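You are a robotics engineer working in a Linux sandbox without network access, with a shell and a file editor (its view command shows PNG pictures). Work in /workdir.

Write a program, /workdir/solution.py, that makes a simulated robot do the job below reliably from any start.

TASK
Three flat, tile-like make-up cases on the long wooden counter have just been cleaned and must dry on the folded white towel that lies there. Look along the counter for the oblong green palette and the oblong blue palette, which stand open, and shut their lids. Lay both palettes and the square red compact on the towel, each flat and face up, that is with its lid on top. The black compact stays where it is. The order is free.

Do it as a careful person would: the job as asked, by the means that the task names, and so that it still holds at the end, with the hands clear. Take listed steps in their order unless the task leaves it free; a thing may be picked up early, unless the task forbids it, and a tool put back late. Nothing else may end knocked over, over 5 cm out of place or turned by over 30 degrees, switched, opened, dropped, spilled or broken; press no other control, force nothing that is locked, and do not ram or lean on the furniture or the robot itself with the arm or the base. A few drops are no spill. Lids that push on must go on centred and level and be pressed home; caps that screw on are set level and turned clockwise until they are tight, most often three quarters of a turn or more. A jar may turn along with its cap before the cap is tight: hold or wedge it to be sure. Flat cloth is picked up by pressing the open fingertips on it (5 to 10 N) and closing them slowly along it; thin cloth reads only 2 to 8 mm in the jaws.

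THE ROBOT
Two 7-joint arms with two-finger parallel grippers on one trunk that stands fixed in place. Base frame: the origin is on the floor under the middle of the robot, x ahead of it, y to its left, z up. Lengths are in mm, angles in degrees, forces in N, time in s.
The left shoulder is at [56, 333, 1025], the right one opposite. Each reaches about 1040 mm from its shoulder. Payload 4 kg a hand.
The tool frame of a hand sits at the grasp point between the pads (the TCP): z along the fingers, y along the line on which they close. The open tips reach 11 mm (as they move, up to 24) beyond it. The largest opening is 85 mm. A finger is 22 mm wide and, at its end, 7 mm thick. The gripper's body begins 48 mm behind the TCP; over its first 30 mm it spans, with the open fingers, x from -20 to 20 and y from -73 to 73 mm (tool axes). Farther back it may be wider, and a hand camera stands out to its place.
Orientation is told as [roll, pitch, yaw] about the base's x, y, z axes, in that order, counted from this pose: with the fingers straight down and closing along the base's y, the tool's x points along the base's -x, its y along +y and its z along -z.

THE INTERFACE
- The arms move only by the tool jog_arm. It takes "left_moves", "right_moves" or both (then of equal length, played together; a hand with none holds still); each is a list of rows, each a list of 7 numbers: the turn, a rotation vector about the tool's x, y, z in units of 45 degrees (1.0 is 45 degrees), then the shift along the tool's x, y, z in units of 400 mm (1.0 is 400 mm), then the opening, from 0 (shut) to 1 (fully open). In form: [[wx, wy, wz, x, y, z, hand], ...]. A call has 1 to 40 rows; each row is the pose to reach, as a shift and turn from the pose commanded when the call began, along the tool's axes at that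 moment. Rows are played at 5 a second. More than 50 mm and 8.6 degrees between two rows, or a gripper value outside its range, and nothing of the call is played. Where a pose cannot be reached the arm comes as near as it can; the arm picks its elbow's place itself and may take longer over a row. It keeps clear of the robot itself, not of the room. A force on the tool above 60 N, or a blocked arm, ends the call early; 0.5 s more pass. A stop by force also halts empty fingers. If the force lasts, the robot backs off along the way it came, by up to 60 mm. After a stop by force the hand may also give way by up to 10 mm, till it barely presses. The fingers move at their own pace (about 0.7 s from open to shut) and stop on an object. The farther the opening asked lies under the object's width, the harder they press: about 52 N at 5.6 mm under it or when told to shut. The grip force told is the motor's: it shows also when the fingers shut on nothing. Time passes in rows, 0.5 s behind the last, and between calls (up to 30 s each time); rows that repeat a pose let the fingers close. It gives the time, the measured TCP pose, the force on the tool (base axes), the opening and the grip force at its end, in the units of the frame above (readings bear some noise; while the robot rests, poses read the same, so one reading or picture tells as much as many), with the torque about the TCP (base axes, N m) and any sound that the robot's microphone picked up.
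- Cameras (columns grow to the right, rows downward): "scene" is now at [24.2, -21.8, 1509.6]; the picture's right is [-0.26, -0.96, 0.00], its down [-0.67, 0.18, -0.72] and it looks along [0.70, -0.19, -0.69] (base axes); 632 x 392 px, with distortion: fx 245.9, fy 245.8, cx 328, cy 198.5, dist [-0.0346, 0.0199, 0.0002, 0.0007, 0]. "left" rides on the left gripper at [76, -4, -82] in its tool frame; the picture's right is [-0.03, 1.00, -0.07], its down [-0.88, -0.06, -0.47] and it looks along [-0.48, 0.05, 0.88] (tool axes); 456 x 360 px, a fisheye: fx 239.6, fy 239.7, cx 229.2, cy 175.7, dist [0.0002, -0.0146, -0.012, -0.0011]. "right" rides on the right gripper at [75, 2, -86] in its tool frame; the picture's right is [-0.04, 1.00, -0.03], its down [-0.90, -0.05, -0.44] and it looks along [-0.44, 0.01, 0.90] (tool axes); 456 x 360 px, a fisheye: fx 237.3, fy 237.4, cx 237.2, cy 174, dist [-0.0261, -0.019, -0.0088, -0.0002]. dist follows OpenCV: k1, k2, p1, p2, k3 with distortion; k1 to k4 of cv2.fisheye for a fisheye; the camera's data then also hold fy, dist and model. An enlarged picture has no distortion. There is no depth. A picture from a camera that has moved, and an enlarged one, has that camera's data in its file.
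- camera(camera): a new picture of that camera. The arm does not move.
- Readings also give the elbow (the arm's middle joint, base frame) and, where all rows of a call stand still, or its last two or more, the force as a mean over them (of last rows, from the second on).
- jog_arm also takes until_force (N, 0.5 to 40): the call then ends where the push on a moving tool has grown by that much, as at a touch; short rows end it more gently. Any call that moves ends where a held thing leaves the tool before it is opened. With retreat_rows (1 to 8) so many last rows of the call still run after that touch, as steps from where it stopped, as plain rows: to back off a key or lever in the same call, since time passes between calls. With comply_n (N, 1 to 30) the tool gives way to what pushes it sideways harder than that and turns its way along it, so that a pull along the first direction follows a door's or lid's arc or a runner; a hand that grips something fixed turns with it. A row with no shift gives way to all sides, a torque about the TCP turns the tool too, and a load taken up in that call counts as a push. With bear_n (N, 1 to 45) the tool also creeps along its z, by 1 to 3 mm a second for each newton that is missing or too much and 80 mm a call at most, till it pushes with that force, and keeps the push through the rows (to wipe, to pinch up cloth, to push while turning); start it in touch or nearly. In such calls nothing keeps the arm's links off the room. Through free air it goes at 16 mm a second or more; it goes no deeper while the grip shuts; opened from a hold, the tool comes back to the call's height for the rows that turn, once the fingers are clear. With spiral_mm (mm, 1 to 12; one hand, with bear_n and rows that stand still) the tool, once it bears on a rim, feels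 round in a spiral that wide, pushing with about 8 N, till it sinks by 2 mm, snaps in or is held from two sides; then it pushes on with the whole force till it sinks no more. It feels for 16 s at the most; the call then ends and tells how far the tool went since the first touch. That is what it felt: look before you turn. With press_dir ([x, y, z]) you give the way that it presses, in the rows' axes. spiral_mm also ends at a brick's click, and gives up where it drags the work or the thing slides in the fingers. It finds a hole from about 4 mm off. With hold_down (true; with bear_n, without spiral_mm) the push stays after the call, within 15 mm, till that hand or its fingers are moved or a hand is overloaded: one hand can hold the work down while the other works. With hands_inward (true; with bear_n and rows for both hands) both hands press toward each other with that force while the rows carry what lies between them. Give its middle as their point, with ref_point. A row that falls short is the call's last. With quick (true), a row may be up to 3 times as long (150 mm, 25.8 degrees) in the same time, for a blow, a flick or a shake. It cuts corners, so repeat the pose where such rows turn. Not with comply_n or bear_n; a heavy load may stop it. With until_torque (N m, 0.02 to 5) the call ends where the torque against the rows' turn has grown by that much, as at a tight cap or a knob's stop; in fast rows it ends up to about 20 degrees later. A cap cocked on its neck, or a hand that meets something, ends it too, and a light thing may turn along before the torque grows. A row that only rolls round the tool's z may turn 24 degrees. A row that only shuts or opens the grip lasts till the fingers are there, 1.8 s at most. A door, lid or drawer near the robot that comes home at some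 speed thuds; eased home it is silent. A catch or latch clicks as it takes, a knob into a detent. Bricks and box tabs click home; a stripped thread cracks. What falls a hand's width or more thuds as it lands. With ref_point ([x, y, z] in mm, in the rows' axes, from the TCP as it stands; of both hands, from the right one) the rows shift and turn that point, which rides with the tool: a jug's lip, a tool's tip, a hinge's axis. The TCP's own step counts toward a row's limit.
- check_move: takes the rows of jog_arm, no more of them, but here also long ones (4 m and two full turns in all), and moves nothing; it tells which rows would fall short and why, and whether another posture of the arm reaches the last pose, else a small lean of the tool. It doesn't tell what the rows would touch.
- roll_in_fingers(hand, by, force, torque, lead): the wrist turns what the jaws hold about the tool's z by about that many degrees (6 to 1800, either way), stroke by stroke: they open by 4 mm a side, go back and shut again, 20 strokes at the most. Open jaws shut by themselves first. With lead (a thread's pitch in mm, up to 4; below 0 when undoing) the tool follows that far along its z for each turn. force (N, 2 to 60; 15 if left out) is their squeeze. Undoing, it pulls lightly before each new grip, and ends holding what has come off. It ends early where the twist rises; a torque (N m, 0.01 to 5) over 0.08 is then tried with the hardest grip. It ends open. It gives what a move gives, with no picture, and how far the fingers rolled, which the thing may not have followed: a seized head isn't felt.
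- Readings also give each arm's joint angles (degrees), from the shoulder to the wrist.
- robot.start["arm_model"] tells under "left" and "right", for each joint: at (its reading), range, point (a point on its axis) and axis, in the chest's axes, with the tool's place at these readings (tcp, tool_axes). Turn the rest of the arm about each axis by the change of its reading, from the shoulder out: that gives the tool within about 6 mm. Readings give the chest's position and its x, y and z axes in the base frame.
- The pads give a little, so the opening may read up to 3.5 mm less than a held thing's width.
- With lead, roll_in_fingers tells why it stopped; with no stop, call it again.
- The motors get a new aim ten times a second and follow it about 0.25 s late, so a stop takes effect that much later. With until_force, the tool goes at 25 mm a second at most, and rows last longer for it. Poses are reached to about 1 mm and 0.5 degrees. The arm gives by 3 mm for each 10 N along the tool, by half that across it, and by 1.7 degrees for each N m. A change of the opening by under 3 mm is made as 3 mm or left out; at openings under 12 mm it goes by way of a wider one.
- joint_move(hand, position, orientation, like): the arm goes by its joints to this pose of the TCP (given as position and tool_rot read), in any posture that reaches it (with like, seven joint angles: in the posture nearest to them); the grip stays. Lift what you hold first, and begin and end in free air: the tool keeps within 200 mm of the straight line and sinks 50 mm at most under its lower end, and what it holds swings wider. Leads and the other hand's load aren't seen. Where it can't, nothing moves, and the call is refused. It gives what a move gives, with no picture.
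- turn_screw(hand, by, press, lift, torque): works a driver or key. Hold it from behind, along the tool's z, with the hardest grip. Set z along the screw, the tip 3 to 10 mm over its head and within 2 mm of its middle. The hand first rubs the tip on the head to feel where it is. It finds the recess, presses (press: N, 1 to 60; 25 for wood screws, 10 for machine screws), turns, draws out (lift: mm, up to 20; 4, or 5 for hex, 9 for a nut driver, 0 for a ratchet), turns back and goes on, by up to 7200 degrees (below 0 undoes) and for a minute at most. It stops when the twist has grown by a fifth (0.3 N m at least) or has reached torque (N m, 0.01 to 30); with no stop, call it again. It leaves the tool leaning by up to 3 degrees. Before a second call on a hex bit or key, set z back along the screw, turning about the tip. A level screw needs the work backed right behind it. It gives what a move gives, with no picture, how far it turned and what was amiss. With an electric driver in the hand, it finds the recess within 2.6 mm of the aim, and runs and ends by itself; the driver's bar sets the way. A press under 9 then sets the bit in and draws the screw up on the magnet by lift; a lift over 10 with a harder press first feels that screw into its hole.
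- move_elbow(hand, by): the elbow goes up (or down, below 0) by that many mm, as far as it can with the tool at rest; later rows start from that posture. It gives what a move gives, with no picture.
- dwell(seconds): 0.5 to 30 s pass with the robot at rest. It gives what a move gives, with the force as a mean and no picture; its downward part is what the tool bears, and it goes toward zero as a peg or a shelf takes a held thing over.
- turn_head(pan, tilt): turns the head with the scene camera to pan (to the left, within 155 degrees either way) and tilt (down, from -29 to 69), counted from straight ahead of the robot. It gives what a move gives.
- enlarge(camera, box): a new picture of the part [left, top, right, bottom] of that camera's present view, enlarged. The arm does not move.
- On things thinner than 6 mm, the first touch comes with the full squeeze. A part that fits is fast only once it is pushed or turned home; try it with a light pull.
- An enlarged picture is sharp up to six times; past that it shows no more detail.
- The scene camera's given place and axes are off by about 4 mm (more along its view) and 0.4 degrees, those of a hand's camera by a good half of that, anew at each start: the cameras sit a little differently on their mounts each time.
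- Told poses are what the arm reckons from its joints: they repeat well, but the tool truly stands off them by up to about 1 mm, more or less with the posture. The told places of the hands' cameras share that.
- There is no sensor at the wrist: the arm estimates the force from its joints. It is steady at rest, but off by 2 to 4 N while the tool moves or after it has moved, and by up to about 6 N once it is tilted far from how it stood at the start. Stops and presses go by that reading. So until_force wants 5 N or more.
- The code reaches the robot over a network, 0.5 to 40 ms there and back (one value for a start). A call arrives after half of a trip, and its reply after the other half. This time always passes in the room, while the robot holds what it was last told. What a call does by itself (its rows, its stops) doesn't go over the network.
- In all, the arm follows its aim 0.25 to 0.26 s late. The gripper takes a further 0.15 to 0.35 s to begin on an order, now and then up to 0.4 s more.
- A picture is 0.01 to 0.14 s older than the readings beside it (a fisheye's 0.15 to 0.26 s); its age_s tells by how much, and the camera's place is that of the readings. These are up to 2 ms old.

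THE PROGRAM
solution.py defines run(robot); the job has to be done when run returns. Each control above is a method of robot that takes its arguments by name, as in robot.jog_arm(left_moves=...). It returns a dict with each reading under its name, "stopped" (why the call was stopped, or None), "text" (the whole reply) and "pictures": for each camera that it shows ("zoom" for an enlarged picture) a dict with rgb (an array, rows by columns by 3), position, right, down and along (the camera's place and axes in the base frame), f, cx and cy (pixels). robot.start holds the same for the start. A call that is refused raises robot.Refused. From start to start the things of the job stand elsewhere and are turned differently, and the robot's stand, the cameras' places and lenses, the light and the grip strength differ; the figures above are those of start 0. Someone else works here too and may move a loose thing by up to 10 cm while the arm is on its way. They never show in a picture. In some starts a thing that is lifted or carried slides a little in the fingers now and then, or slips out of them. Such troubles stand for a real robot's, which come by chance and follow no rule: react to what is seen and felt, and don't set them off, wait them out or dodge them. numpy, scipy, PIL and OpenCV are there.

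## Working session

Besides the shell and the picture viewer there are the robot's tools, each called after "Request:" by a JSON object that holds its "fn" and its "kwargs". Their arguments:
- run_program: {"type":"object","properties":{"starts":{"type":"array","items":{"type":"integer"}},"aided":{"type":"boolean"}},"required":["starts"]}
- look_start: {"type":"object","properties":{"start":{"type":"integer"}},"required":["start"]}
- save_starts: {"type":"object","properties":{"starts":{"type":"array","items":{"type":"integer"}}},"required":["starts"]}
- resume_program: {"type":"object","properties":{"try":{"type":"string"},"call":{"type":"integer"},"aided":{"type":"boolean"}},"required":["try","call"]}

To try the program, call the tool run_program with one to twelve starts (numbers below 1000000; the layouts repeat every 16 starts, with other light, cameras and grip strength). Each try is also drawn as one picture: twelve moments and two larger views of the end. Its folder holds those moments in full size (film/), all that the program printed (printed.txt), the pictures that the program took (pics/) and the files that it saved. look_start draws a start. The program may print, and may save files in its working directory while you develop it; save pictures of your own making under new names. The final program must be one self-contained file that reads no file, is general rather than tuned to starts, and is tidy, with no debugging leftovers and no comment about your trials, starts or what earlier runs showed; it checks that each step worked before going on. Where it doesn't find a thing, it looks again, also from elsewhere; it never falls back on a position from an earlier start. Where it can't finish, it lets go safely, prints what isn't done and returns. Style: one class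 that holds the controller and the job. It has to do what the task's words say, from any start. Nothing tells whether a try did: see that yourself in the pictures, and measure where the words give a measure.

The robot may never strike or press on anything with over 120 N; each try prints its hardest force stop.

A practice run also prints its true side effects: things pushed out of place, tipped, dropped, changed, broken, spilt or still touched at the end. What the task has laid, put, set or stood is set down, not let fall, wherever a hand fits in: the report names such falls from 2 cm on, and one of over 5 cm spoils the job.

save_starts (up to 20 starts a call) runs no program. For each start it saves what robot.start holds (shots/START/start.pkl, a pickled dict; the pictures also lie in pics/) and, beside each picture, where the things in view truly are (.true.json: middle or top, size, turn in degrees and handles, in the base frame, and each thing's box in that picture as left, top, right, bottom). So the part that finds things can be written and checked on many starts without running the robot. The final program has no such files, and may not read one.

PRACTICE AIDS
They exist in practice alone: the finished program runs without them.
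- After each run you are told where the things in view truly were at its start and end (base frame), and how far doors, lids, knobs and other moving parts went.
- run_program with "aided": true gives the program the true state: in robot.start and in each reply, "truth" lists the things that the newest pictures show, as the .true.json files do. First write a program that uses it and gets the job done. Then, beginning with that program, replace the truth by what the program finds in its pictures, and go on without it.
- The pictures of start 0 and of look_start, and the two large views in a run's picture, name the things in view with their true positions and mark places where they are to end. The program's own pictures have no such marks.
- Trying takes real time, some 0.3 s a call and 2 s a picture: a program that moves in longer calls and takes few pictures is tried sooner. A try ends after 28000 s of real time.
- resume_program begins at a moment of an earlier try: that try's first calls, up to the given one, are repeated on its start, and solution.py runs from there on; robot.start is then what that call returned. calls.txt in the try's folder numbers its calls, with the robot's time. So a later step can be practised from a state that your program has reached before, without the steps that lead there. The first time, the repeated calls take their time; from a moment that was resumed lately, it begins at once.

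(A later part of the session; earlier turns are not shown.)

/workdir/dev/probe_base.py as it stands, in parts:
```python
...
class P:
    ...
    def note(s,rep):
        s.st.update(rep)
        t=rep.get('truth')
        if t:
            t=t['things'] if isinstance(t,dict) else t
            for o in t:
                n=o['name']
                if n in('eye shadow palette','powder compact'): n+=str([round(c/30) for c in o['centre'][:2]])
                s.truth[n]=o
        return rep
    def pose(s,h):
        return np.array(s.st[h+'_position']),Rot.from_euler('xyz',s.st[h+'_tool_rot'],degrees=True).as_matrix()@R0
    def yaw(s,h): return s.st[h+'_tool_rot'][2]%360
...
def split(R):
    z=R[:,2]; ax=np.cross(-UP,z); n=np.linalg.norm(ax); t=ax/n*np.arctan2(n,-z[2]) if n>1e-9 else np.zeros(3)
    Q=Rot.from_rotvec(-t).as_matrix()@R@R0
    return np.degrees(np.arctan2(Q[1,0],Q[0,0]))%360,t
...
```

View /workdir/v/a.png

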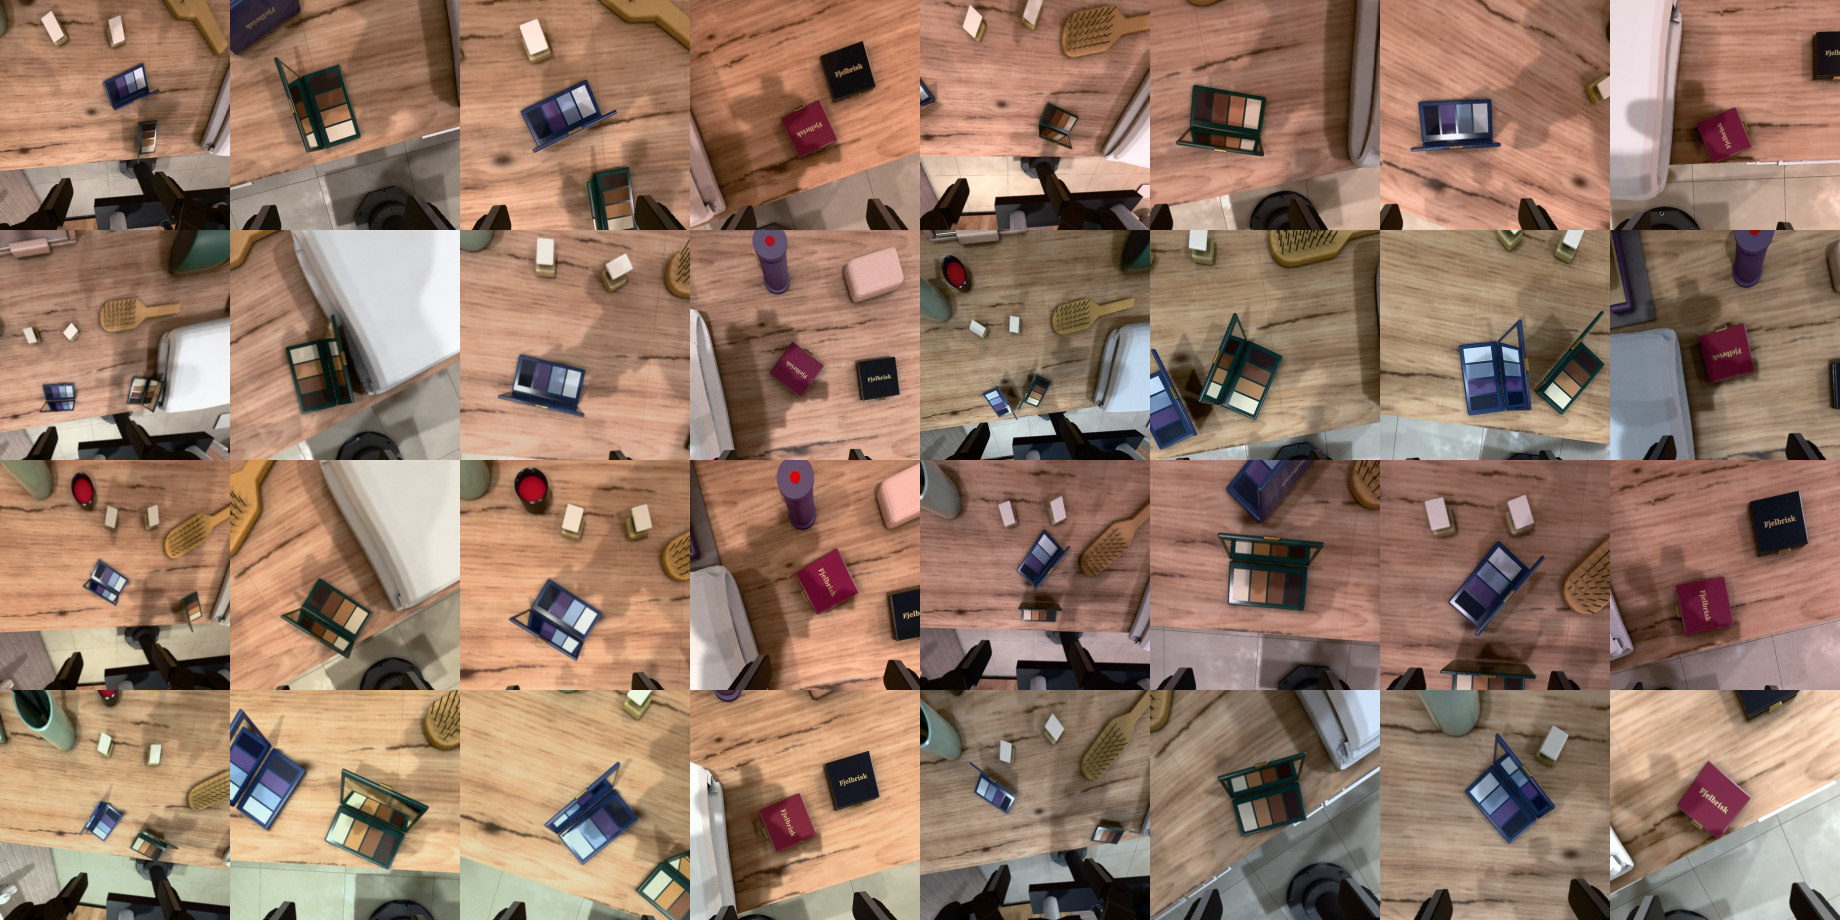

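```bash
cd /workdir; cat > dev/col.py <<'EOF'
import cv2,numpy as np,pickle,glob,json
import matplotlib; matplotlib.use('Agg'); import matplotlib.pyplot as plt
def proj(p,P):
    q=(np.array(P,float)-p['position'])@np.array([p['right'],p['down'],p['along']]).T
    if 'dist' in p: return cv2.projectPoints(q.reshape(-1,1,3),np.zeros(3),np.zeros(3),np.array([[p['f'],0,p['cx']],[0,p['fy'],p['cy']],[0,0,1]]),np.array(p['dist']))[0].reshape(-1,2)
    return q[:,:2]/q[:,2:]*p['f']+[p['cx'],p['cy']]
fig,ax=plt.subplots(4,6,figsize=(19,12))
for s in range(8):
    d=pickle.load(open(f'runs/006_start{s}/data.pkl','rb'))
    hv=[p for p in d['pics'] if p['tag']=='hover'][:3]
    for k,p in enumerate(hv):
        im=cv2.GaussianBlur(p['pic']['rgb'].astype(np.float32),(0,0),1.0).reshape(-1,3)[::7]
        L=np.log(im+10); a=L[:,0]-L[:,1]; b=L[:,2]-L[:,1]
        A=ax[s%4,(s//4)*3+k]; A.scatter(a,b,c=im/255,s=3); A.set_xlim(-1.3,1.6); A.set_ylim(-1.1,1); A.grid(); A.set_facecolor('#cde')
plt.tight_layout(); plt.savefig('v/a.png',dpi=85)
EOF
python3 dev/col.py
```

```text
Traceback (most recent call last):
  File "/workdir/dev/col.py", line 2, in <module>
    import matplotlib; matplotlib.use('Agg'); import matplotlib.pyplot as plt
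    ^^^^^^^^^^^^^^^^^
ModuleNotFoundError: No module named 'matplotlib'
```

View /workdir/v/a.png

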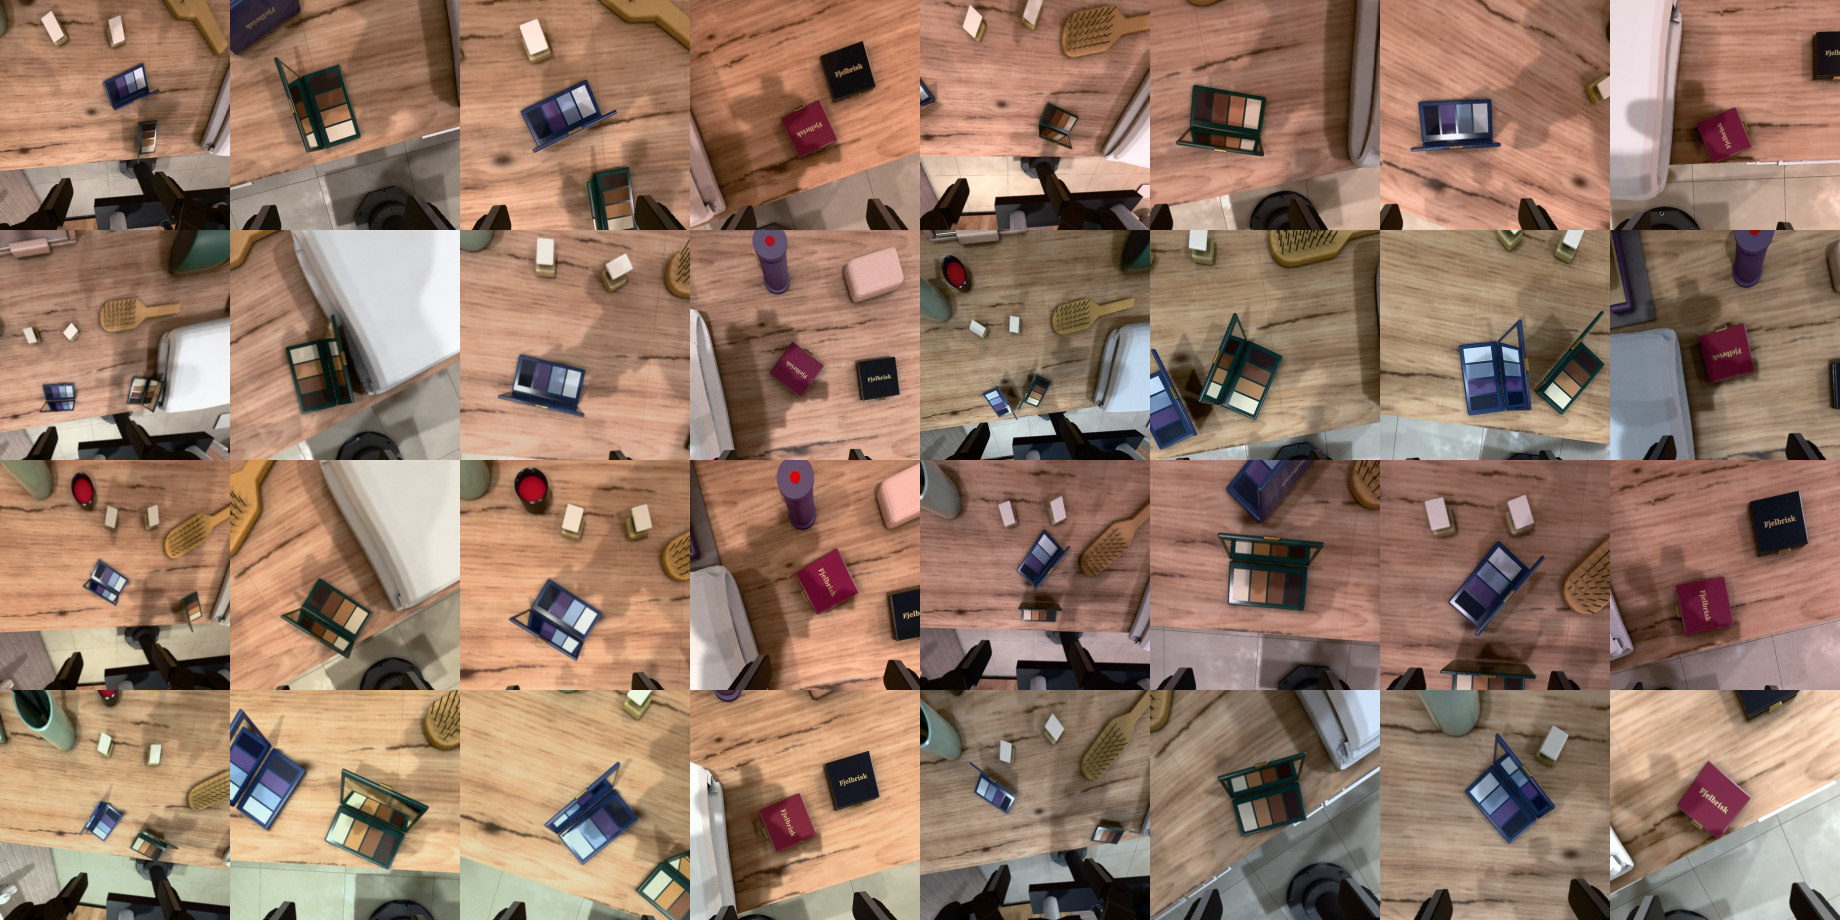

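```bash
cd /workdir; cat > dev/col.py <<'EOF'
import cv2,numpy as np,pickle,glob,json
def proj(p,P):
    q=(np.array(P,float)-p['position'])@np.array([p['right'],p['down'],p['along']]).T
    return q[...,:2]/q[...,2:]*p['f']+[p['cx'],p['cy']]
def wood(im):
    x=im.reshape(-1,3)[::5]; L=np.log(x+4); a=L[:,0]-L[:,1]; b=L[:,2]-L[:,1]
    m=(a>0.05)&(a<.7)&(a-b>0.33)&(b<0.02)&(x[:,1]>40)
    return np.median(x[m],0)
pl=[np.full((560,760,3),200,np.uint8) for _ in range(2)]
crops=[]
for s in range(8):
    d=pickle.load(open(f'runs/006_start{s}/data.pkl','rb'))
    col=[]
    tg=[p['target'] for p in d['pics'] if p['tag']=='hover'][:3]
    out=[]
    for p in d['pics']:
        if p['tag'] not in('hover','tile'): continue
        im=cv2.GaussianBlur(p['pic']['rgb'].astype(np.float32),(0,0),1.0); w=wood(im); out.append(w.round().astype(int).tolist())
        x=(im*[190,140,105]/w).reshape(-1,3)[np.random.permutation(im.size//3)[:9000]]
        L=np.log(x+10); a=L[:,0]-L[:,1]; b=L[:,2]-L[:,1]
        P=pl[p['tag']=='tile']; u=np.clip((a+1.4)*250,0,758).astype(int); v=np.clip((1.1-b)*250,0,558).astype(int)
        for du in(0,1):
            for dv in (0,1): P[v+dv,u+du]=np.clip(x,0,255)
    print(s,out)
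    for o in tg:
        p=min([p['pic'] for p in d['pics'] if p['tag']=='tile'],key=lambda p:abs(proj(p,o['centre'])[0]-316))
        c=proj(p,np.add(o['centre'],[0,0,15])); n=int(p['f']*.17)
        col.append(cv2.resize(cv2.getRectSubPix(p['rgb'],(n,n),tuple(c)),(190,190),interpolation=cv2.INTER_CUBIC))
    crops.append(np.vstack(col))
for P in pl:
    for g in np.arange(-1,1.6,.5): cv2.line(P,(int((g+1.4)*250),0),(int((g+1.4)*250),560),(255,255,255) if g else (0,0,0)); cv2.line(P,(0,int((1.1-g)*250)),(760,int((1.1-g)*250)),(255,255,255) if g else (0,0,0))
cv2.imwrite('v/b.png',np.vstack([np.hstack(pl),np.hstack(crops)])[:,:,::-1])
EOF
python3 dev/col.py
```

```text
0 [[164, 118, 90], [144, 103, 77], [154, 111, 85], [153, 114, 90], [169, 125, 97], [171, 113, 84]]
1 [[168, 126, 103], [103, 76, 59], [152, 112, 92], [174, 133, 109], [185, 141, 116], [172, 129, 109]]
2 [[190, 139, 105], [129, 94, 67], [125, 91, 66], [191, 139, 102], [188, 139, 106], [175, 123, 96], [184, 130, 102]]
3 [[205, 154, 111], [126, 94, 65], [178, 133, 99], [221, 179, 134], [214, 174, 130], [206, 156, 118]]
4 [[152, 107, 87], [136, 94, 74], [179, 128, 107], [150, 108, 91], [185, 131, 110], [180, 127, 105]]
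5 [[143, 118, 91], [127, 104, 79], [131, 107, 84], [142, 119, 93], [158, 132, 104], [132, 108, 88]]
6 [[140, 99, 85], [125, 87, 73], [144, 101, 88], [158, 114, 100], [132, 95, 82], [158, 110, 96]]
7 [[138, 111, 89], [131, 103, 81], [144, 114, 92], [122, 101, 82], [125, 104, 85], [194, 160, 132]]
```

View /workdir/v/b.png

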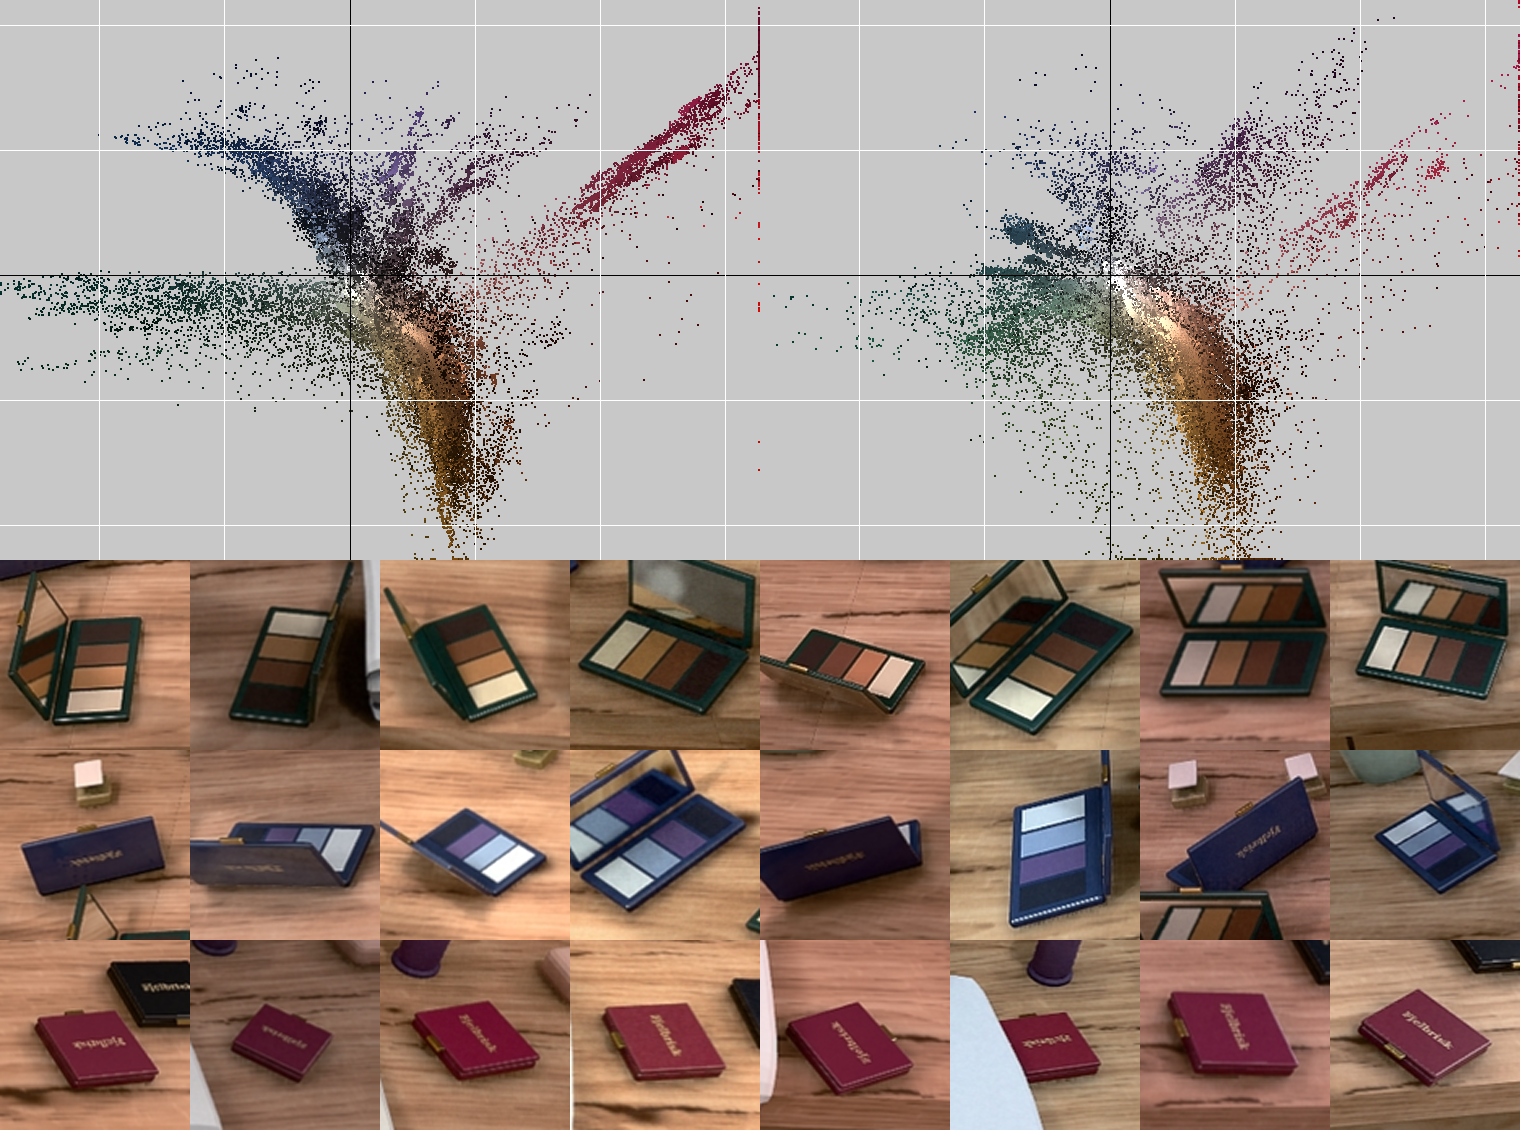

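```bash
cd /workdir; cat > dev/p1_geometry.py <<'EOF'
"""Shut the green and blue palettes and lay them and the red compact on the towel.

The head camera finds the things and the hand cameras measure them, by fitting
box models to their outlines. A palette slides away if its lid is merely pushed,
so the lid is pinched and swung most of the way before it is pressed home.
Lengths are in mm, angles in degrees, forces in N; places are in the base frame.
"""
from collections import namedtuple
from itertools import product

import cv2
import numpy as np
from scipy import ndimage
from scipy.spatial.transform import Rotation

# A case or the towel: middle of its underside, heading of its length, size, and
# lid angle. The hinge runs along the length, on the left of that heading.
Thing = namedtuple("Thing", "name x y z yaw length width height lid")
Box = namedtuple("Box", "centre axes half")
Pose = namedtuple("Pose", "position axes")
# A pinhole picture, its colours balanced on the wood; hidden marks the robot.
View = namedtuple("View", "origin axes f centre rgb hidden")

UP = np.array([0.0, 0.0, 1.0])
FINGERS_DOWN = np.diag([-1.0, 1.0, -1.0])
SIDES = {"left": 1, "right": -1}
GREEN, BLUE, RED, TOWEL = "green palette", "blue palette", "red compact", "towel"
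CASES = (GREEN, BLUE, RED)

# Rough length, width and height (of a case: without its lid) that fits start from.
SIZES = {GREEN: (110, 60, 8), BLUE: (110, 60, 8), RED: (68, 68, 9), TOWEL: (370, 250, 86)}
# Hue, hue tolerance and full saturation in log-chroma space.
HUES = {GREEN: (195, 30, 0.22), BLUE: (112, 42, 0.25), RED: (22, 12, 0.6)}
WOOD = np.array([190.0, 140.0, 105.0], np.float32)
LID_THICKNESS = 5.0
TAB_LENGTH = 5.0
FULL_OPENING = 85.0
CORNERS = np.array(list(product((-1.0, 1.0), repeat=3)))


# ---------------------------------------------------------------- geometry

def wrap(angle):
    return (angle + 180) % 360 - 180


def sin(angle):
    return np.sin(np.radians(angle))


def cos(angle):
    return np.cos(np.radians(angle))


def bearing(vector):
    return np.degrees(np.arctan2(vector[1], vector[0]))


def about_x(angle):
    c, s = cos(angle), sin(angle)
    return np.array([[1, 0, 0], [0, c, -s], [0, s, c]])


def about_y(angle):
    c, s = cos(angle), sin(angle)
    return np.array([[c, 0, s], [0, 1, 0], [-s, 0, c]])


def about_z(angle):
    c, s = cos(angle), sin(angle)
    return np.array([[c, -s, 0], [s, c, 0], [0, 0, 1]])


def ramp(value, zero_at, one_at):
    return np.clip((value - zero_at) / (one_at - zero_at), 0, 1)


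def grid(*ranges):
    return np.stack(np.meshgrid(*ranges, indexing="ij"), axis=-1)


def foot(thing):
    return np.array([thing.x, thing.y, thing.z])


def shifted(thing, shift):
    x, y, z = foot(thing) + shift
    return thing._replace(x=x, y=y, z=z)


def apart(first, second):
    return np.hypot(first.x - second.x, first.y - second.y)


def lid_frame(case):
    """Middle of the hinge; x runs along it, the lid lies along -y, z is its outside."""
    axes = about_z(case.yaw)
    hinge = foot(case) + axes @ [0, case.width / 2, case.height]
    return Pose(hinge, axes @ about_x(-case.lid))


def boxes(thing):
    """The body of a thing and, for a case, its lid."""
    half = np.array([thing.length, thing.width, thing.height]) / 2
    parts = [Box(foot(thing) + UP * half[2], about_z(thing.yaw), half)]
    if thing.name != TOWEL:
        hinge, axes = lid_frame(thing)
        half = np.array([half[0], half[1], LID_THICKNESS / 2])
        parts.append(Box(hinge + axes @ [0, -half[1], half[2]], axes, half))
    return parts


def box_points(box, local=CORNERS):
    return box.centre + (local * box.half) @ box.axes.T


def box_distance(box, points):
    """Distance of points from a box, negative inside it."""
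    beyond = np.abs((points - box.centre) @ box.axes) - box.half
    return np.linalg.norm(np.maximum(beyond, 0), axis=-1) + np.minimum(beyond.max(axis=-1), 0)


def tip_reach(opening):
    """How far the fingertips, which swing on an arc, stand beyond the TCP."""
    return np.sqrt(57.5 ** 2 - (opening / 2 - 5.7) ** 2) - 33


def finger_sections(opening):
    """Cuts through one finger from tip to palm: z, half breadth, inner y, outer y."""
    tip, pad = tip_reach(opening), opening / 2
    return np.array([[tip, 11, pad, pad + 8], [tip - 18, 11, pad, pad + 10],
                     [tip - 36, 12, pad, pad + 16], [tip - 47, 19, pad, pad + 31],
                     [tip - 68, 20, pad / 2, pad / 2 + 49], [tip - 90, 20, 0, pad / 6 + 63]])
EOF
cat > dev/p2_vision.py <<'EOF'


# ------------------------------------------------------------------ vision

def make_view(picture):
    """A view from an enlarged picture."""
    rgb = cv2.GaussianBlur(np.asarray(picture["rgb"], np.float32), (0, 0), 0.8)
    red, blue = chroma(rgb)
    wood = (red > 0.05) & (red < 0.65) & (blue < 0.02) & (red - blue > 0.3) & (rgb[..., 1] > 40)
    if wood.mean() > 0.05:
        rgb *= WOOD / np.median(rgb[wood], axis=0)
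    axes = np.array([picture["right"], picture["down"], picture["along"]], float).T
    return View(np.array(picture["position"], float), axes, picture["f"],
                np.array([picture["cx"], picture["cy"]]), rgb, np.zeros(rgb.shape[:2], bool))


def project(view, points):
    local = (points - view.origin) @ view.axes
    return local[..., :2] / np.maximum(local[..., 2:], 1.0) * view.f + view.centre


def on_plane(view, pixels, z):
    """Where the rays through pixels meet the level plane at height z."""
    slopes = (np.asarray(pixels, float) - view.centre) / view.f
    rays = slopes @ view.axes[:, :2].T + view.axes[:, 2]
    return view.origin + rays * (z - view.origin[2]) / np.minimum(rays[..., 2:], -1e-3)


def pixels_per_mm(view, point):
    return view.f / max((point - view.origin) @ view.axes[:, 2], 30.0)


def pixel_grid(view):
    rows, columns = view.hidden.shape
    return grid(np.arange(rows), np.arange(columns))[..., ::-1]


def sample(image, pixels, outside=np.nan, order=1):
    return ndimage.map_coordinates(np.asarray(image, np.float32), [pixels[..., 1], pixels[..., 0]],
                                   order=order, cval=outside)


def paint(image, pixels, value=1):
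    """Fill the convex hull of some pixels."""
    hull = cv2.convexHull(np.round(np.clip(pixels, -1e4, 1e4) * 8).astype(np.int32))
    cv2.fillConvexPoly(image, hull, value, shift=3)


def silhouette(view, things, margin=0.0):
    mask = np.zeros(view.hidden.shape, np.uint8)
    for thing in things:
        for box in boxes(thing):
            points = box_points(box._replace(half=box.half + margin), SURFACE)
            points = points[(points - view.origin) @ view.axes[:, 2] > 20]
            if len(points):
                paint(mask, project(view, points))
    return mask > 0


def disc(radius):
    size = 2 * max(1, int(round(radius))) + 1
    return cv2.getStructuringElement(cv2.MORPH_ELLIPSE, (size, size))


def chroma(rgb):
    logs = np.log(rgb + 10)
    return logs[..., 0] - logs[..., 1], logs[..., 2] - logs[..., 1]


def likeness(view, name):
    """How well each pixel matches the colour of a thing, from 0 to 1."""
    red, blue = chroma(view.rgb)
    saturation, brightness = np.hypot(red, blue), view.rgb.mean(axis=-1)
    if name == TOWEL:
        return ramp(saturation, 0.32, 0.2) * ramp(brightness, 30, 70)
    hue, tolerance, full = HUES[name]
    off_hue = np.abs(wrap(bearing((red, blue)) - hue))
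    return (ramp(off_hue, tolerance + 12, tolerance) * ramp(saturation, full / 2, full)
            * ramp(brightness, 190, 130))


def bare_wood(view):
    red, blue = chroma(view.rgb)
    return (red > 0.15) & (red < 0.55) & (blue > -0.56) & (blue < -0.14) & (view.rgb[..., 1] > 18)


def edge_image(view, name):
    """An image that steps down from the thing to its surroundings."""
    if name == TOWEL:
        return likeness(view, name)
    darkness = ramp(np.log(view.rgb[..., :2].mean(axis=-1) + 5), np.log(170), np.log(40))
    return 0.6 * likeness(view, name) + 0.4 * darkness


def outline(view, thing):
    """Samples of a thing's outline: for each box, box coordinates and outward pixel normals."""
    covered = silhouette(view, [thing])
    spacing = thing.width / 20
    samples = []
    for box in boxes(thing):
        eye = (view.origin - box.centre) @ box.axes / box.half
        points, normals = [np.zeros((0, 3))], [np.zeros((0, 2))]
        for along, first, second in product(range(3), (-1, 1), (-1, 1)):
            i, j = (along + 1) % 3, (along + 2) % 3
            count = int(2 * box.half[along] / spacing) - 2
            if count < 2 or (eye[i] * first > 1) == (eye[j] * second > 1):
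                continue
            local = np.zeros((count, 3))
            local[:, along] = np.linspace(-0.88, 0.88, count)
            local[:, i], local[:, j] = first, second
            pixels = project(view, box_points(box, local))
            run_x, run_y = pixels[-1] - pixels[0]
            normal = np.array([run_y, -run_x]) / max(np.hypot(run_x, run_y), 1e-6)
            normal *= np.sign(normal @ (pixels[0] - project(view, box.centre)))
            outer = sample(covered, pixels + 3 * normal, outside=0, order=0) == 0
            points.append(local[outer])
            normals.append(np.tile(normal, (outer.sum(), 1)))
        samples.append((np.vstack(points), np.vstack(normals)))
    return samples


def outline_pixels(view, thing, samples):
    return project(view, np.vstack([box_points(box, local)
                                    for box, (local, _) in zip(boxes(thing), samples)]))


def find_edges(view, image, thing, reach):
    """Seek the thing's edge up to reach mm to either side of its modelled outline.

    Returns the outline samples, their normals, each edge's offset in pixels and
    its strength (NaN where the outline can't be seen).
    """
    samples = outline(view, thing)
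    normals = np.vstack([normal for _, normal in samples])
    span = max(reach * pixels_per_mm(view, foot(thing)), 1.5)
    steps = np.arange(-span - 2, span + 2.1, 0.5)
    lines = outline_pixels(view, thing, samples)[:, None] + steps[:, None] * normals[:, None]
    profiles = sample(np.where(view.hidden, np.nan, image), lines)
    drops = profiles[:, :-8] - profiles[:, 8:]
    sharpness = drops + profiles[:, 3:-5] - profiles[:, 5:-3]
    steps = steps[4:-4]
    best = np.argmax(np.nan_to_num(sharpness) * (1 - 0.3 * (steps / span) ** 2), axis=1)
    strength = drops[np.arange(len(best)), best]
    strength[np.isnan(drops[:, len(steps) // 2])] = np.nan
    return samples, normals, steps[best], strength


def varied(thing, fields, changes):
    """A thing with some fields changed; a case keeps its proportions."""
    new = thing._replace(**{field: getattr(thing, field) + change
                            for field, change in zip(fields, changes)})
    if thing.name == TOWEL:
        return new
    scale = new.width / thing.width
    return new._replace(length=thing.length * scale, height=thing.height * scale)


def refine(view, image, guess, spreads, reaches):
    """Fit the fields named in spreads (their prior uncertainty) to the edges in a view."""
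    fields, sigma = list(spreads), np.array(list(spreads.values()), float)
    change = np.zeros(len(fields))
    for reach in reaches:
        thing = varied(guess, fields, change * sigma)
        samples, normals, offsets, strength = find_edges(view, image, thing, reach)
        pixels = outline_pixels(view, thing, samples)
        nudged = [varied(guess, fields, (change + 0.01 * unit) * sigma) for unit in np.eye(len(fields))]
        slopes = np.array([((outline_pixels(view, other, samples) - pixels) * normals).sum(axis=1)
                           for other in nudged]).T / 0.01
        noise = max(0.3 * reach * pixels_per_mm(view, foot(thing)), 0.8)
        step = np.zeros(len(fields))
        for _ in range(6):
            misfit = (offsets - slopes @ step) / noise
            weights = ramp(np.nan_to_num(strength), 0.08, 0.4) / (1 + misfit ** 2) / (2 * noise) ** 2
            weighted = slopes.T * weights
            step = np.linalg.solve(weighted @ slopes + np.eye(len(fields)), weighted @ offsets - change)
        change += step
    return varied(guess, fields, change * sigma)


def support(view, image, thing, reach=1.5):
    """The share of the visible outline that lies on an edge, and the share that is visible."""
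    strength = find_edges(view, image, thing, reach)[3]
    seen = ~np.isnan(strength)
    if not seen.any():
        return 0.0, 0.0
    return ramp(strength[seen], 0.08, 0.3).mean(), seen.mean()


def template(view, thing, corner, scale, size):
    """Masks of where a thing shows its own colour, and where its pans or mirror."""
    labels = np.zeros((size, size), np.uint8)
    parts = list(zip(boxes(thing), (1, -1)))
    if thing.name != TOWEL:
        hinge, axes = lid_frame(thing)
        if (view.origin - hinge) @ axes[:, 2] < 0:
            parts.reverse()
    for box, inside in parts:
        paint(labels, (project(view, box_points(box)) - corner) * scale, 1)
        if thing.lid > 0 and inside * (view.origin - box.centre) @ box.axes[:, 2] > box.half[2]:
            inset = CORNERS * [0.88, 0.78, 0] + [0, 0, inside]
            paint(labels, (project(view, box_points(box, inset)) - corner) * scale, 2)
    return (labels == 1).astype(np.float32), (labels == 2).astype(np.float32)


def match_shapes(view, colour, guesses, slack):
    """Slide guesses, all at one place, up to slack mm over a colour map: (score, thing) each."""
    first = guesses[0]
    cell = first.width / 40
    scale = 1 / (cell * pixels_per_mm(view, foot(first)))
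    size, border = int(2.2 * first.length / cell), int(slack / cell)
    middle = project(view, foot(first))
    corner = middle - size / 2 / scale
    steps = np.arange(-border, size + border) / scale
    pixels = grid(steps, steps)[..., ::-1] + corner
    patch = sample(np.where(view.hidden, np.nan, colour), pixels)
    on_body, on_inset = np.nan_to_num(patch - 0.3), np.nan_to_num(0.5 * patch - 0.02)
    matches = []
    for guess in guesses:
        body, inset = template(view, guess, corner, scale, size)
        scores = (cv2.matchTemplate(on_body, body, cv2.TM_CCORR)
                  + cv2.matchTemplate(on_inset, inset, cv2.TM_CCORR))
        _, score, _, at = cv2.minMaxLoc(scores)
        place = on_plane(view, middle + (np.array(at) - border) / scale, guess.z)
        matches.append((score * cell ** 2 / (first.length * first.width), shifted(guess, place - foot(guess))))
    return sorted(matches, key=lambda match: -match[0])


def explained(view, colour, thing):
    """The share of its colour in and around a thing that lies within its outline."""
    colour = colour * ~view.hidden
    inside = colour[silhouette(view, [thing], thing.width / 30)].sum()
    return inside / (colour[silhouette(view, [thing], thing.width / 3)].sum() + 10)


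def rate(view, colour, image, thing):
    """How well a fitted case agrees with the picture, from 0 to 1."""
    on_edges, seen = support(view, image, thing)
    return on_edges * explained(view, colour, thing) * ramp(seen, 0.15, 0.45)


def refine_case(view, image, case, measured):
    """Fit a case's place and lid, and its size or, once that is measured, its height."""
    spreads = {"x": 10, "y": 10, "yaw": 10, **({"z": 4} if measured else {"width": 3})}
    if case.lid > 0:
        spreads["lid"] = 10
    return refine(view, image, case, spreads, (7, 5, 3, 2))


def fit_case(view, rough, measured=False):
    """The best (rating, case) near a rough place, whatever its heading and lid angle."""
    colour, image = likeness(view, rough.name), edge_image(view, rough.name)
    fits = []
    for lids, yaws, keep in (((0,), range(0, 180, 10), 2), ((35, 65), range(0, 360, 12), 2),
                             ((90, 110), range(0, 360, 12), 5)):
        guesses = [rough._replace(yaw=yaw, lid=lid) for yaw, lid in product(yaws, lids)]
        for _, guess in match_shapes(view, colour, guesses, 55)[:keep]:
            case = refine_case(view, image, guess, measured)
            if abs(case.width / SIZES[case.name][1] - 1) < 0.2 and (case.lid == 0 or 12 < case.lid < 125):
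                rating = rate(view, colour, image, case)
                fill = match_shapes(view, colour, [case], 0)[0][0]
                fits.append((rating + fill, rating, case))
    return max(fits)[1:] if fits else (0.0, rough)


def colour_spots(view, name, z, allowed, count):
    """The places at height z, where allowed, with the most of a thing's colour around them."""
    places = on_plane(view, pixel_grid(view), z)
    colour = (likeness(view, name) * (allowed(places) & ~view.hidden)).astype(np.float32)
    rows, columns = colour.shape
    length, width, _ = SIZES[name]
    window = max(int(width * pixels_per_mm(view, places[rows // 2, columns // 2])), 3)
    density = cv2.blur(cv2.blur(colour, (window, window)), (window, window))
    spots = []
    while len(spots) < count and density.max() > 0.008:
        spots.append(places[np.unravel_index(density.argmax(), density.shape)])
        density[np.linalg.norm(places - spots[-1], axis=-1) > -1] *= 1
        density[np.linalg.norm(places - spots[-1], axis=-1) < 1.1 * length] = 0
    return spots


def fit_towel(view, rough):
    """The best (rating, towel) near a rough place."""
    colour = likeness(view, TOWEL)
    guesses = [rough._replace(yaw=yaw) for yaw in range(0, 180, 6)]
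    towel = match_shapes(view, colour, guesses, 150)[0][1]
    spreads = {"x": 20, "y": 20, "yaw": 8, "length": 15, "width": 10, "height": 4}
    towel = refine(view, colour, towel, spreads, (25, 15, 10, 8))
    return support(view, colour, towel, 8)[0] * explained(view, colour, towel), towel


def plane_height(first, second, heights):
    """The height at which the wood grain of two views coincides, and how well it does."""
    def grain(view):
        grey = np.log(view.rgb.mean(axis=-1) + 10)
        return np.where(bare_wood(view) & ~view.hidden,
                        np.clip(grey - cv2.GaussianBlur(grey, (0, 0), 4), -0.1, 0.1), np.nan)

    here, there = grain(first)[::3, ::3], grain(second)
    pixels, here = pixel_grid(first)[::3, ::3][~np.isnan(here)], here[~np.isnan(here)]
    scores = []
    for z in heights:
        other = sample(there, project(second, on_plane(first, pixels, z)))
        both = ~np.isnan(other)
        scores.append(np.corrcoef(here[both], other[both])[0, 1] if both.sum() > 500 else 0)
    return heights[int(np.argmax(scores))], max(scores)


def front_edge(view, z):
    """The counter's front edge as (x at y = 0, slope), from a view down onto it."""
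    xs = view.origin[0] + np.arange(-330, 0, 2.0)
    ys = view.origin[1] + np.arange(-300, 300, 5.0)
    wood = np.where(view.hidden, np.nan, bare_wood(view))
    best = (0.0, None)
    for slope in np.arange(-0.35, 0.35, 0.005):
        places = grid(xs, ys, [z])[:, :, 0]
        places[..., 0] += slope * (ys - view.origin[1])
        strip = sample(wood, project(view, places))
        rise = np.nansum(strip[4:] - strip[:-4], axis=1) + np.nansum(strip[3:-1] - strip[1:-3], axis=1)
        if rise.max() > best[0]:
            best = (rise.max(), (xs[rise.argmax() + 2] - slope * view.origin[1], slope))
    return best[1], best[0] / (2 * len(ys))
EOF
sed -i '/> -1\] \*= 1/d' dev/p2_vision.py
cat >> dev/p1_geometry.py <<'EOF'
EOF
sed -i 's/^CORNERS = .*/&\nSURFACE = np.array(list(product(np.linspace(-1, 1, 7), np.linspace(-1, 1, 5), (-1.0, 1.0))))/' dev/p1_geometry.py
cat > dev/t1.py <<'EOF'
import pickle,time,sys
exec(open('dev/p1_geometry.py').read()+open('dev/p2_vision.py').read())
def truth_things(T):
    out={}
    for o in T:
        if o['name']=='folded bath towel':
            c=np.array(o['corners']); e=[c[1]-c[0],c[2]-c[1]]; e.sort(key=lambda v:-np.linalg.norm(v[:2]))
            h=2*(o['top_z']-o['centre'][2])-1
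            out[TOWEL]=Thing(TOWEL,*o['centre'][:2],o['top_z']-h,bearing(e[0])%180,np.linalg.norm(e[0][:2]),np.linalg.norm(e[1][:2]),h,0)
    bases=[o for o in T if o['name'] in('eye shadow palette','powder compact')]
    for n in CASES:
        lid=[o for o in T if o['name'].startswith(n.split()[0]) and 'pivot' in o]
        bs=[b for b in bases if (b['name']=='powder compact')==(n==RED)]
        if not bs: continue
        if lid:
            b=min(bs,key=lambda b:np.linalg.norm(np.subtract(b['centre'],lid[0]['pivot'])))
            if np.linalg.norm(np.subtract(b['centre'],lid[0]['pivot']))>42: continue
        elif n==RED: b=bs[0]
        else: continue
        out[n]=Thing(n,*b['centre'][:2],b['foot_top_z'][0],b.get('yaw',0),*b['size'],lid[0]['now'] if lid else 0)
    return out
def draw(view,things,im=None):
    im=np.clip(view.rgb,0,255).astype(np.uint8).copy() if im is None else im
    im[view.hidden]=im[view.hidden]//2+np.array([0,60,0],np.uint8)
    for t in things:
        for b in boxes(t):
            p=project(view,box_points(b))
            for i in range(8):
                for k in(1,2,4):
                    if not i&k: cv2.line(im,tuple((np.clip(p[i],-3000,3000)*8).astype(int).tolist()),tuple((np.clip(p[i|k],-3000,3000)*8).astype(int).tolist()),(255,255,0),1,cv2.LINE_AA,3)
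    return im
def err(c,t):
    m=360 if c.lid>0 and t.lid>5 else (90 if c.name==RED else 180)
    return 'dx %.1f dy %.1f dz %.1f dyaw %.1f dW %.1f dlid %.1f'%(c.x-t.x,c.y-t.y,c.z-t.z,(c.yaw-t.yaw+m/2)%m-m/2,c.width-t.width,c.lid-t.lid)+(' dL %.1f dH %.1f'%(c.length-t.length,c.height-t.height) if c.name==TOWEL else '')
if __name__=='__main__':
  rows=[]
  for s in range(8):
    d=pickle.load(open(f'runs/006_start{s}/data.pkl','rb')); T=truth_things(d['pics'][0]['truth'])
    hv=[make_view(p['pic']) for p in d['pics'] if p['tag']=='height']
    t0=time.time(); z,q=plane_height(*hv,np.arange(700,980,1.0)); e=front_edge(hv[1],z)
    print(s,'z',z-T[GREEN].z,round(q,2),'edge',np.round(e[0],3),round(e[1],2),np.round(front_edge(hv[0],z)[0],3),round(time.time()-t0,1))
    ims=[]
    for n,p in zip(CASES,[p for p in d['pics'] if p['tag']=='hover']):
        v=make_view(p['pic']); t0=time.time()
        sp=colour_spots(v,n,z+15,lambda P:np.ones(P.shape[:-1],bool),2)
        r,c=max(fit_case(v,Thing(n,*x[:2],z,0,*SIZES[n],0)) for x in sp)
        print('   ',n[:5],round(r,2),err(c,T[n]),round(time.time()-t0,1))
        ims.append(cv2.getRectSubPix(draw(v,[c]),(280,280),tuple(project(v,foot(c)))))
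    rows.append(np.hstack(ims))
  cv2.imwrite('v/a.png',np.hstack([np.vstack(rows[:4]),np.vstack(rows[4:])])[:,:,::-1])
EOF
python3 dev/t1.py
```

```text
0 z 3.0 0.8 edge [ 5.15736e+02 -1.50000e-02] 0.83 [ 5.1796e+02 -2.0000e-02] 1.1
    green 0.72 dx -1.4 dy -1.7 dz 3.0 dyaw 0.6 dW -1.4 dlid -16.2 1.5
    blue  0.93 dx 0.9 dy -2.3 dz 3.0 dyaw 0.2 dW -2.0 dlid -0.1 1.4
    red c 1.0 dx -1.9 dy 0.6 dz 3.0 dyaw 0.8 dW -3.3 dlid 0.0 0.9
1 z 4.0 0.61 edge [ 5.00247e+02 -9.00000e-02] 0.67 [ 4.96568e+02 -8.50000e-02] 1.0
    green 0.82 dx -0.9 dy -3.1 dz 4.0 dyaw -0.3 dW -2.4 dlid 0.6 0.7
    blue  0.7 dx -0.5 dy -3.0 dz 4.0 dyaw -1.3 dW -1.9 dlid -3.3 0.7
    red c 1.0 dx 1.1 dy -0.2 dz 4.0 dyaw 0.6 dW -2.2 dlid 0.0 0.9
2 z 4.0 0.48 edge [5.18736e+02 6.50000e-02] 0.76 [5.21794e+02 5.50000e-02] 1.3
    green 0.72 dx -0.1 dy 1.6 dz 4.0 dyaw -0.1 dW -3.4 dlid -21.3 0.9
    blue  0.94 dx -0.1 dy 1.6 dz 4.0 dyaw 0.5 dW -3.4 dlid -2.1 0.9
    red c 1.0 dx 0.2 dy -2.5 dz 4.0 dyaw -1.1 dW -1.7 dlid 0.0 1.2
3 z 0.0 0.68 edge [5.07315e+02 3.50000e-02] 0.81 [5.09323e+02 3.00000e-02] 1.1
    green 0.78 dx -1.1 dy -0.7 dz 0.0 dyaw -0.3 dW -2.0 dlid -4.2 1.8
    blue  0.8 dx -1.9 dy -0.6 dz 0.0 dyaw -0.5 dW -1.6 dlid 0.0 1.8
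    red c 1.0 dx 0.4 dy 1.1 dz -1.0 dyaw 0.4 dW -1.6 dlid 0.0 1.2
4 z -3.0 0.74 edge [5.05102e+02 4.50000e-02] 0.72 [5.07672e+02 4.00000e-02] 1.2
    green 0.91 dx -2.7 dy 1.5 dz -3.0 dyaw 0.2 dW -2.4 dlid -1.8 0.9
    blue  0.82 dx -1.9 dy 0.4 dz -3.0 dyaw -3.1 dW -0.7 dlid -4.5 1.7
    red c 1.0 dx -2.0 dy 0.8 dz -3.0 dyaw 1.1 dW -0.6 dlid 0.0 1.1
5 z 6.0 0.76 edge [ 5.05132e+02 -1.05000e-01] 0.74 [ 5.03027e+02 -1.05000e-01] 1.1
    green 0.9 dx 0.8 dy 0.3 dz 6.0 dyaw -0.6 dW -2.2 dlid 1.1 1.3
    blue  0.96 dx -0.3 dy -0.7 dz 6.0 dyaw 0.2 dW -1.4 dlid 1.4 1.4
    red c 1.0 dx -1.3 dy -0.2 dz 6.0 dyaw 0.3 dW -2.3 dlid 0.0 1.0
6 z -1.0 0.77 edge [491.5   0. ] 0.91 [490.8   0. ] 1.0
    green 0.78 dx -0.5 dy -1.3 dz -1.0 dyaw -0.7 dW -1.9 dlid -0.3 1.4
    blue  0.9 dx 3.1 dy -2.1 dz -1.0 dyaw -1.8 dW -5.4 dlid 2.9 1.4
    red c 0.98 dx -1.9 dy 0.6 dz -1.0 dyaw 0.4 dW -2.2 dlid 15.3 0.9
7 z -1.0 0.78 edge [ 5.24794e+02 -1.05000e-01] 0.78 [ 5.2214e+02 -1.0000e-01] 0.8
    green 0.91 dx 1.9 dy -4.9 dz -1.0 dyaw -0.6 dW -1.0 dlid -0.2 0.7
    blue  0.92 dx 4.9 dy -5.4 dz -1.0 dyaw 0.2 dW -1.4 dlid -2.3 1.4
    red c 1.0 dx -0.3 dy 0.6 dz -1.0 dyaw -0.0 dW -1.0 dlid 0.0 0.9
```

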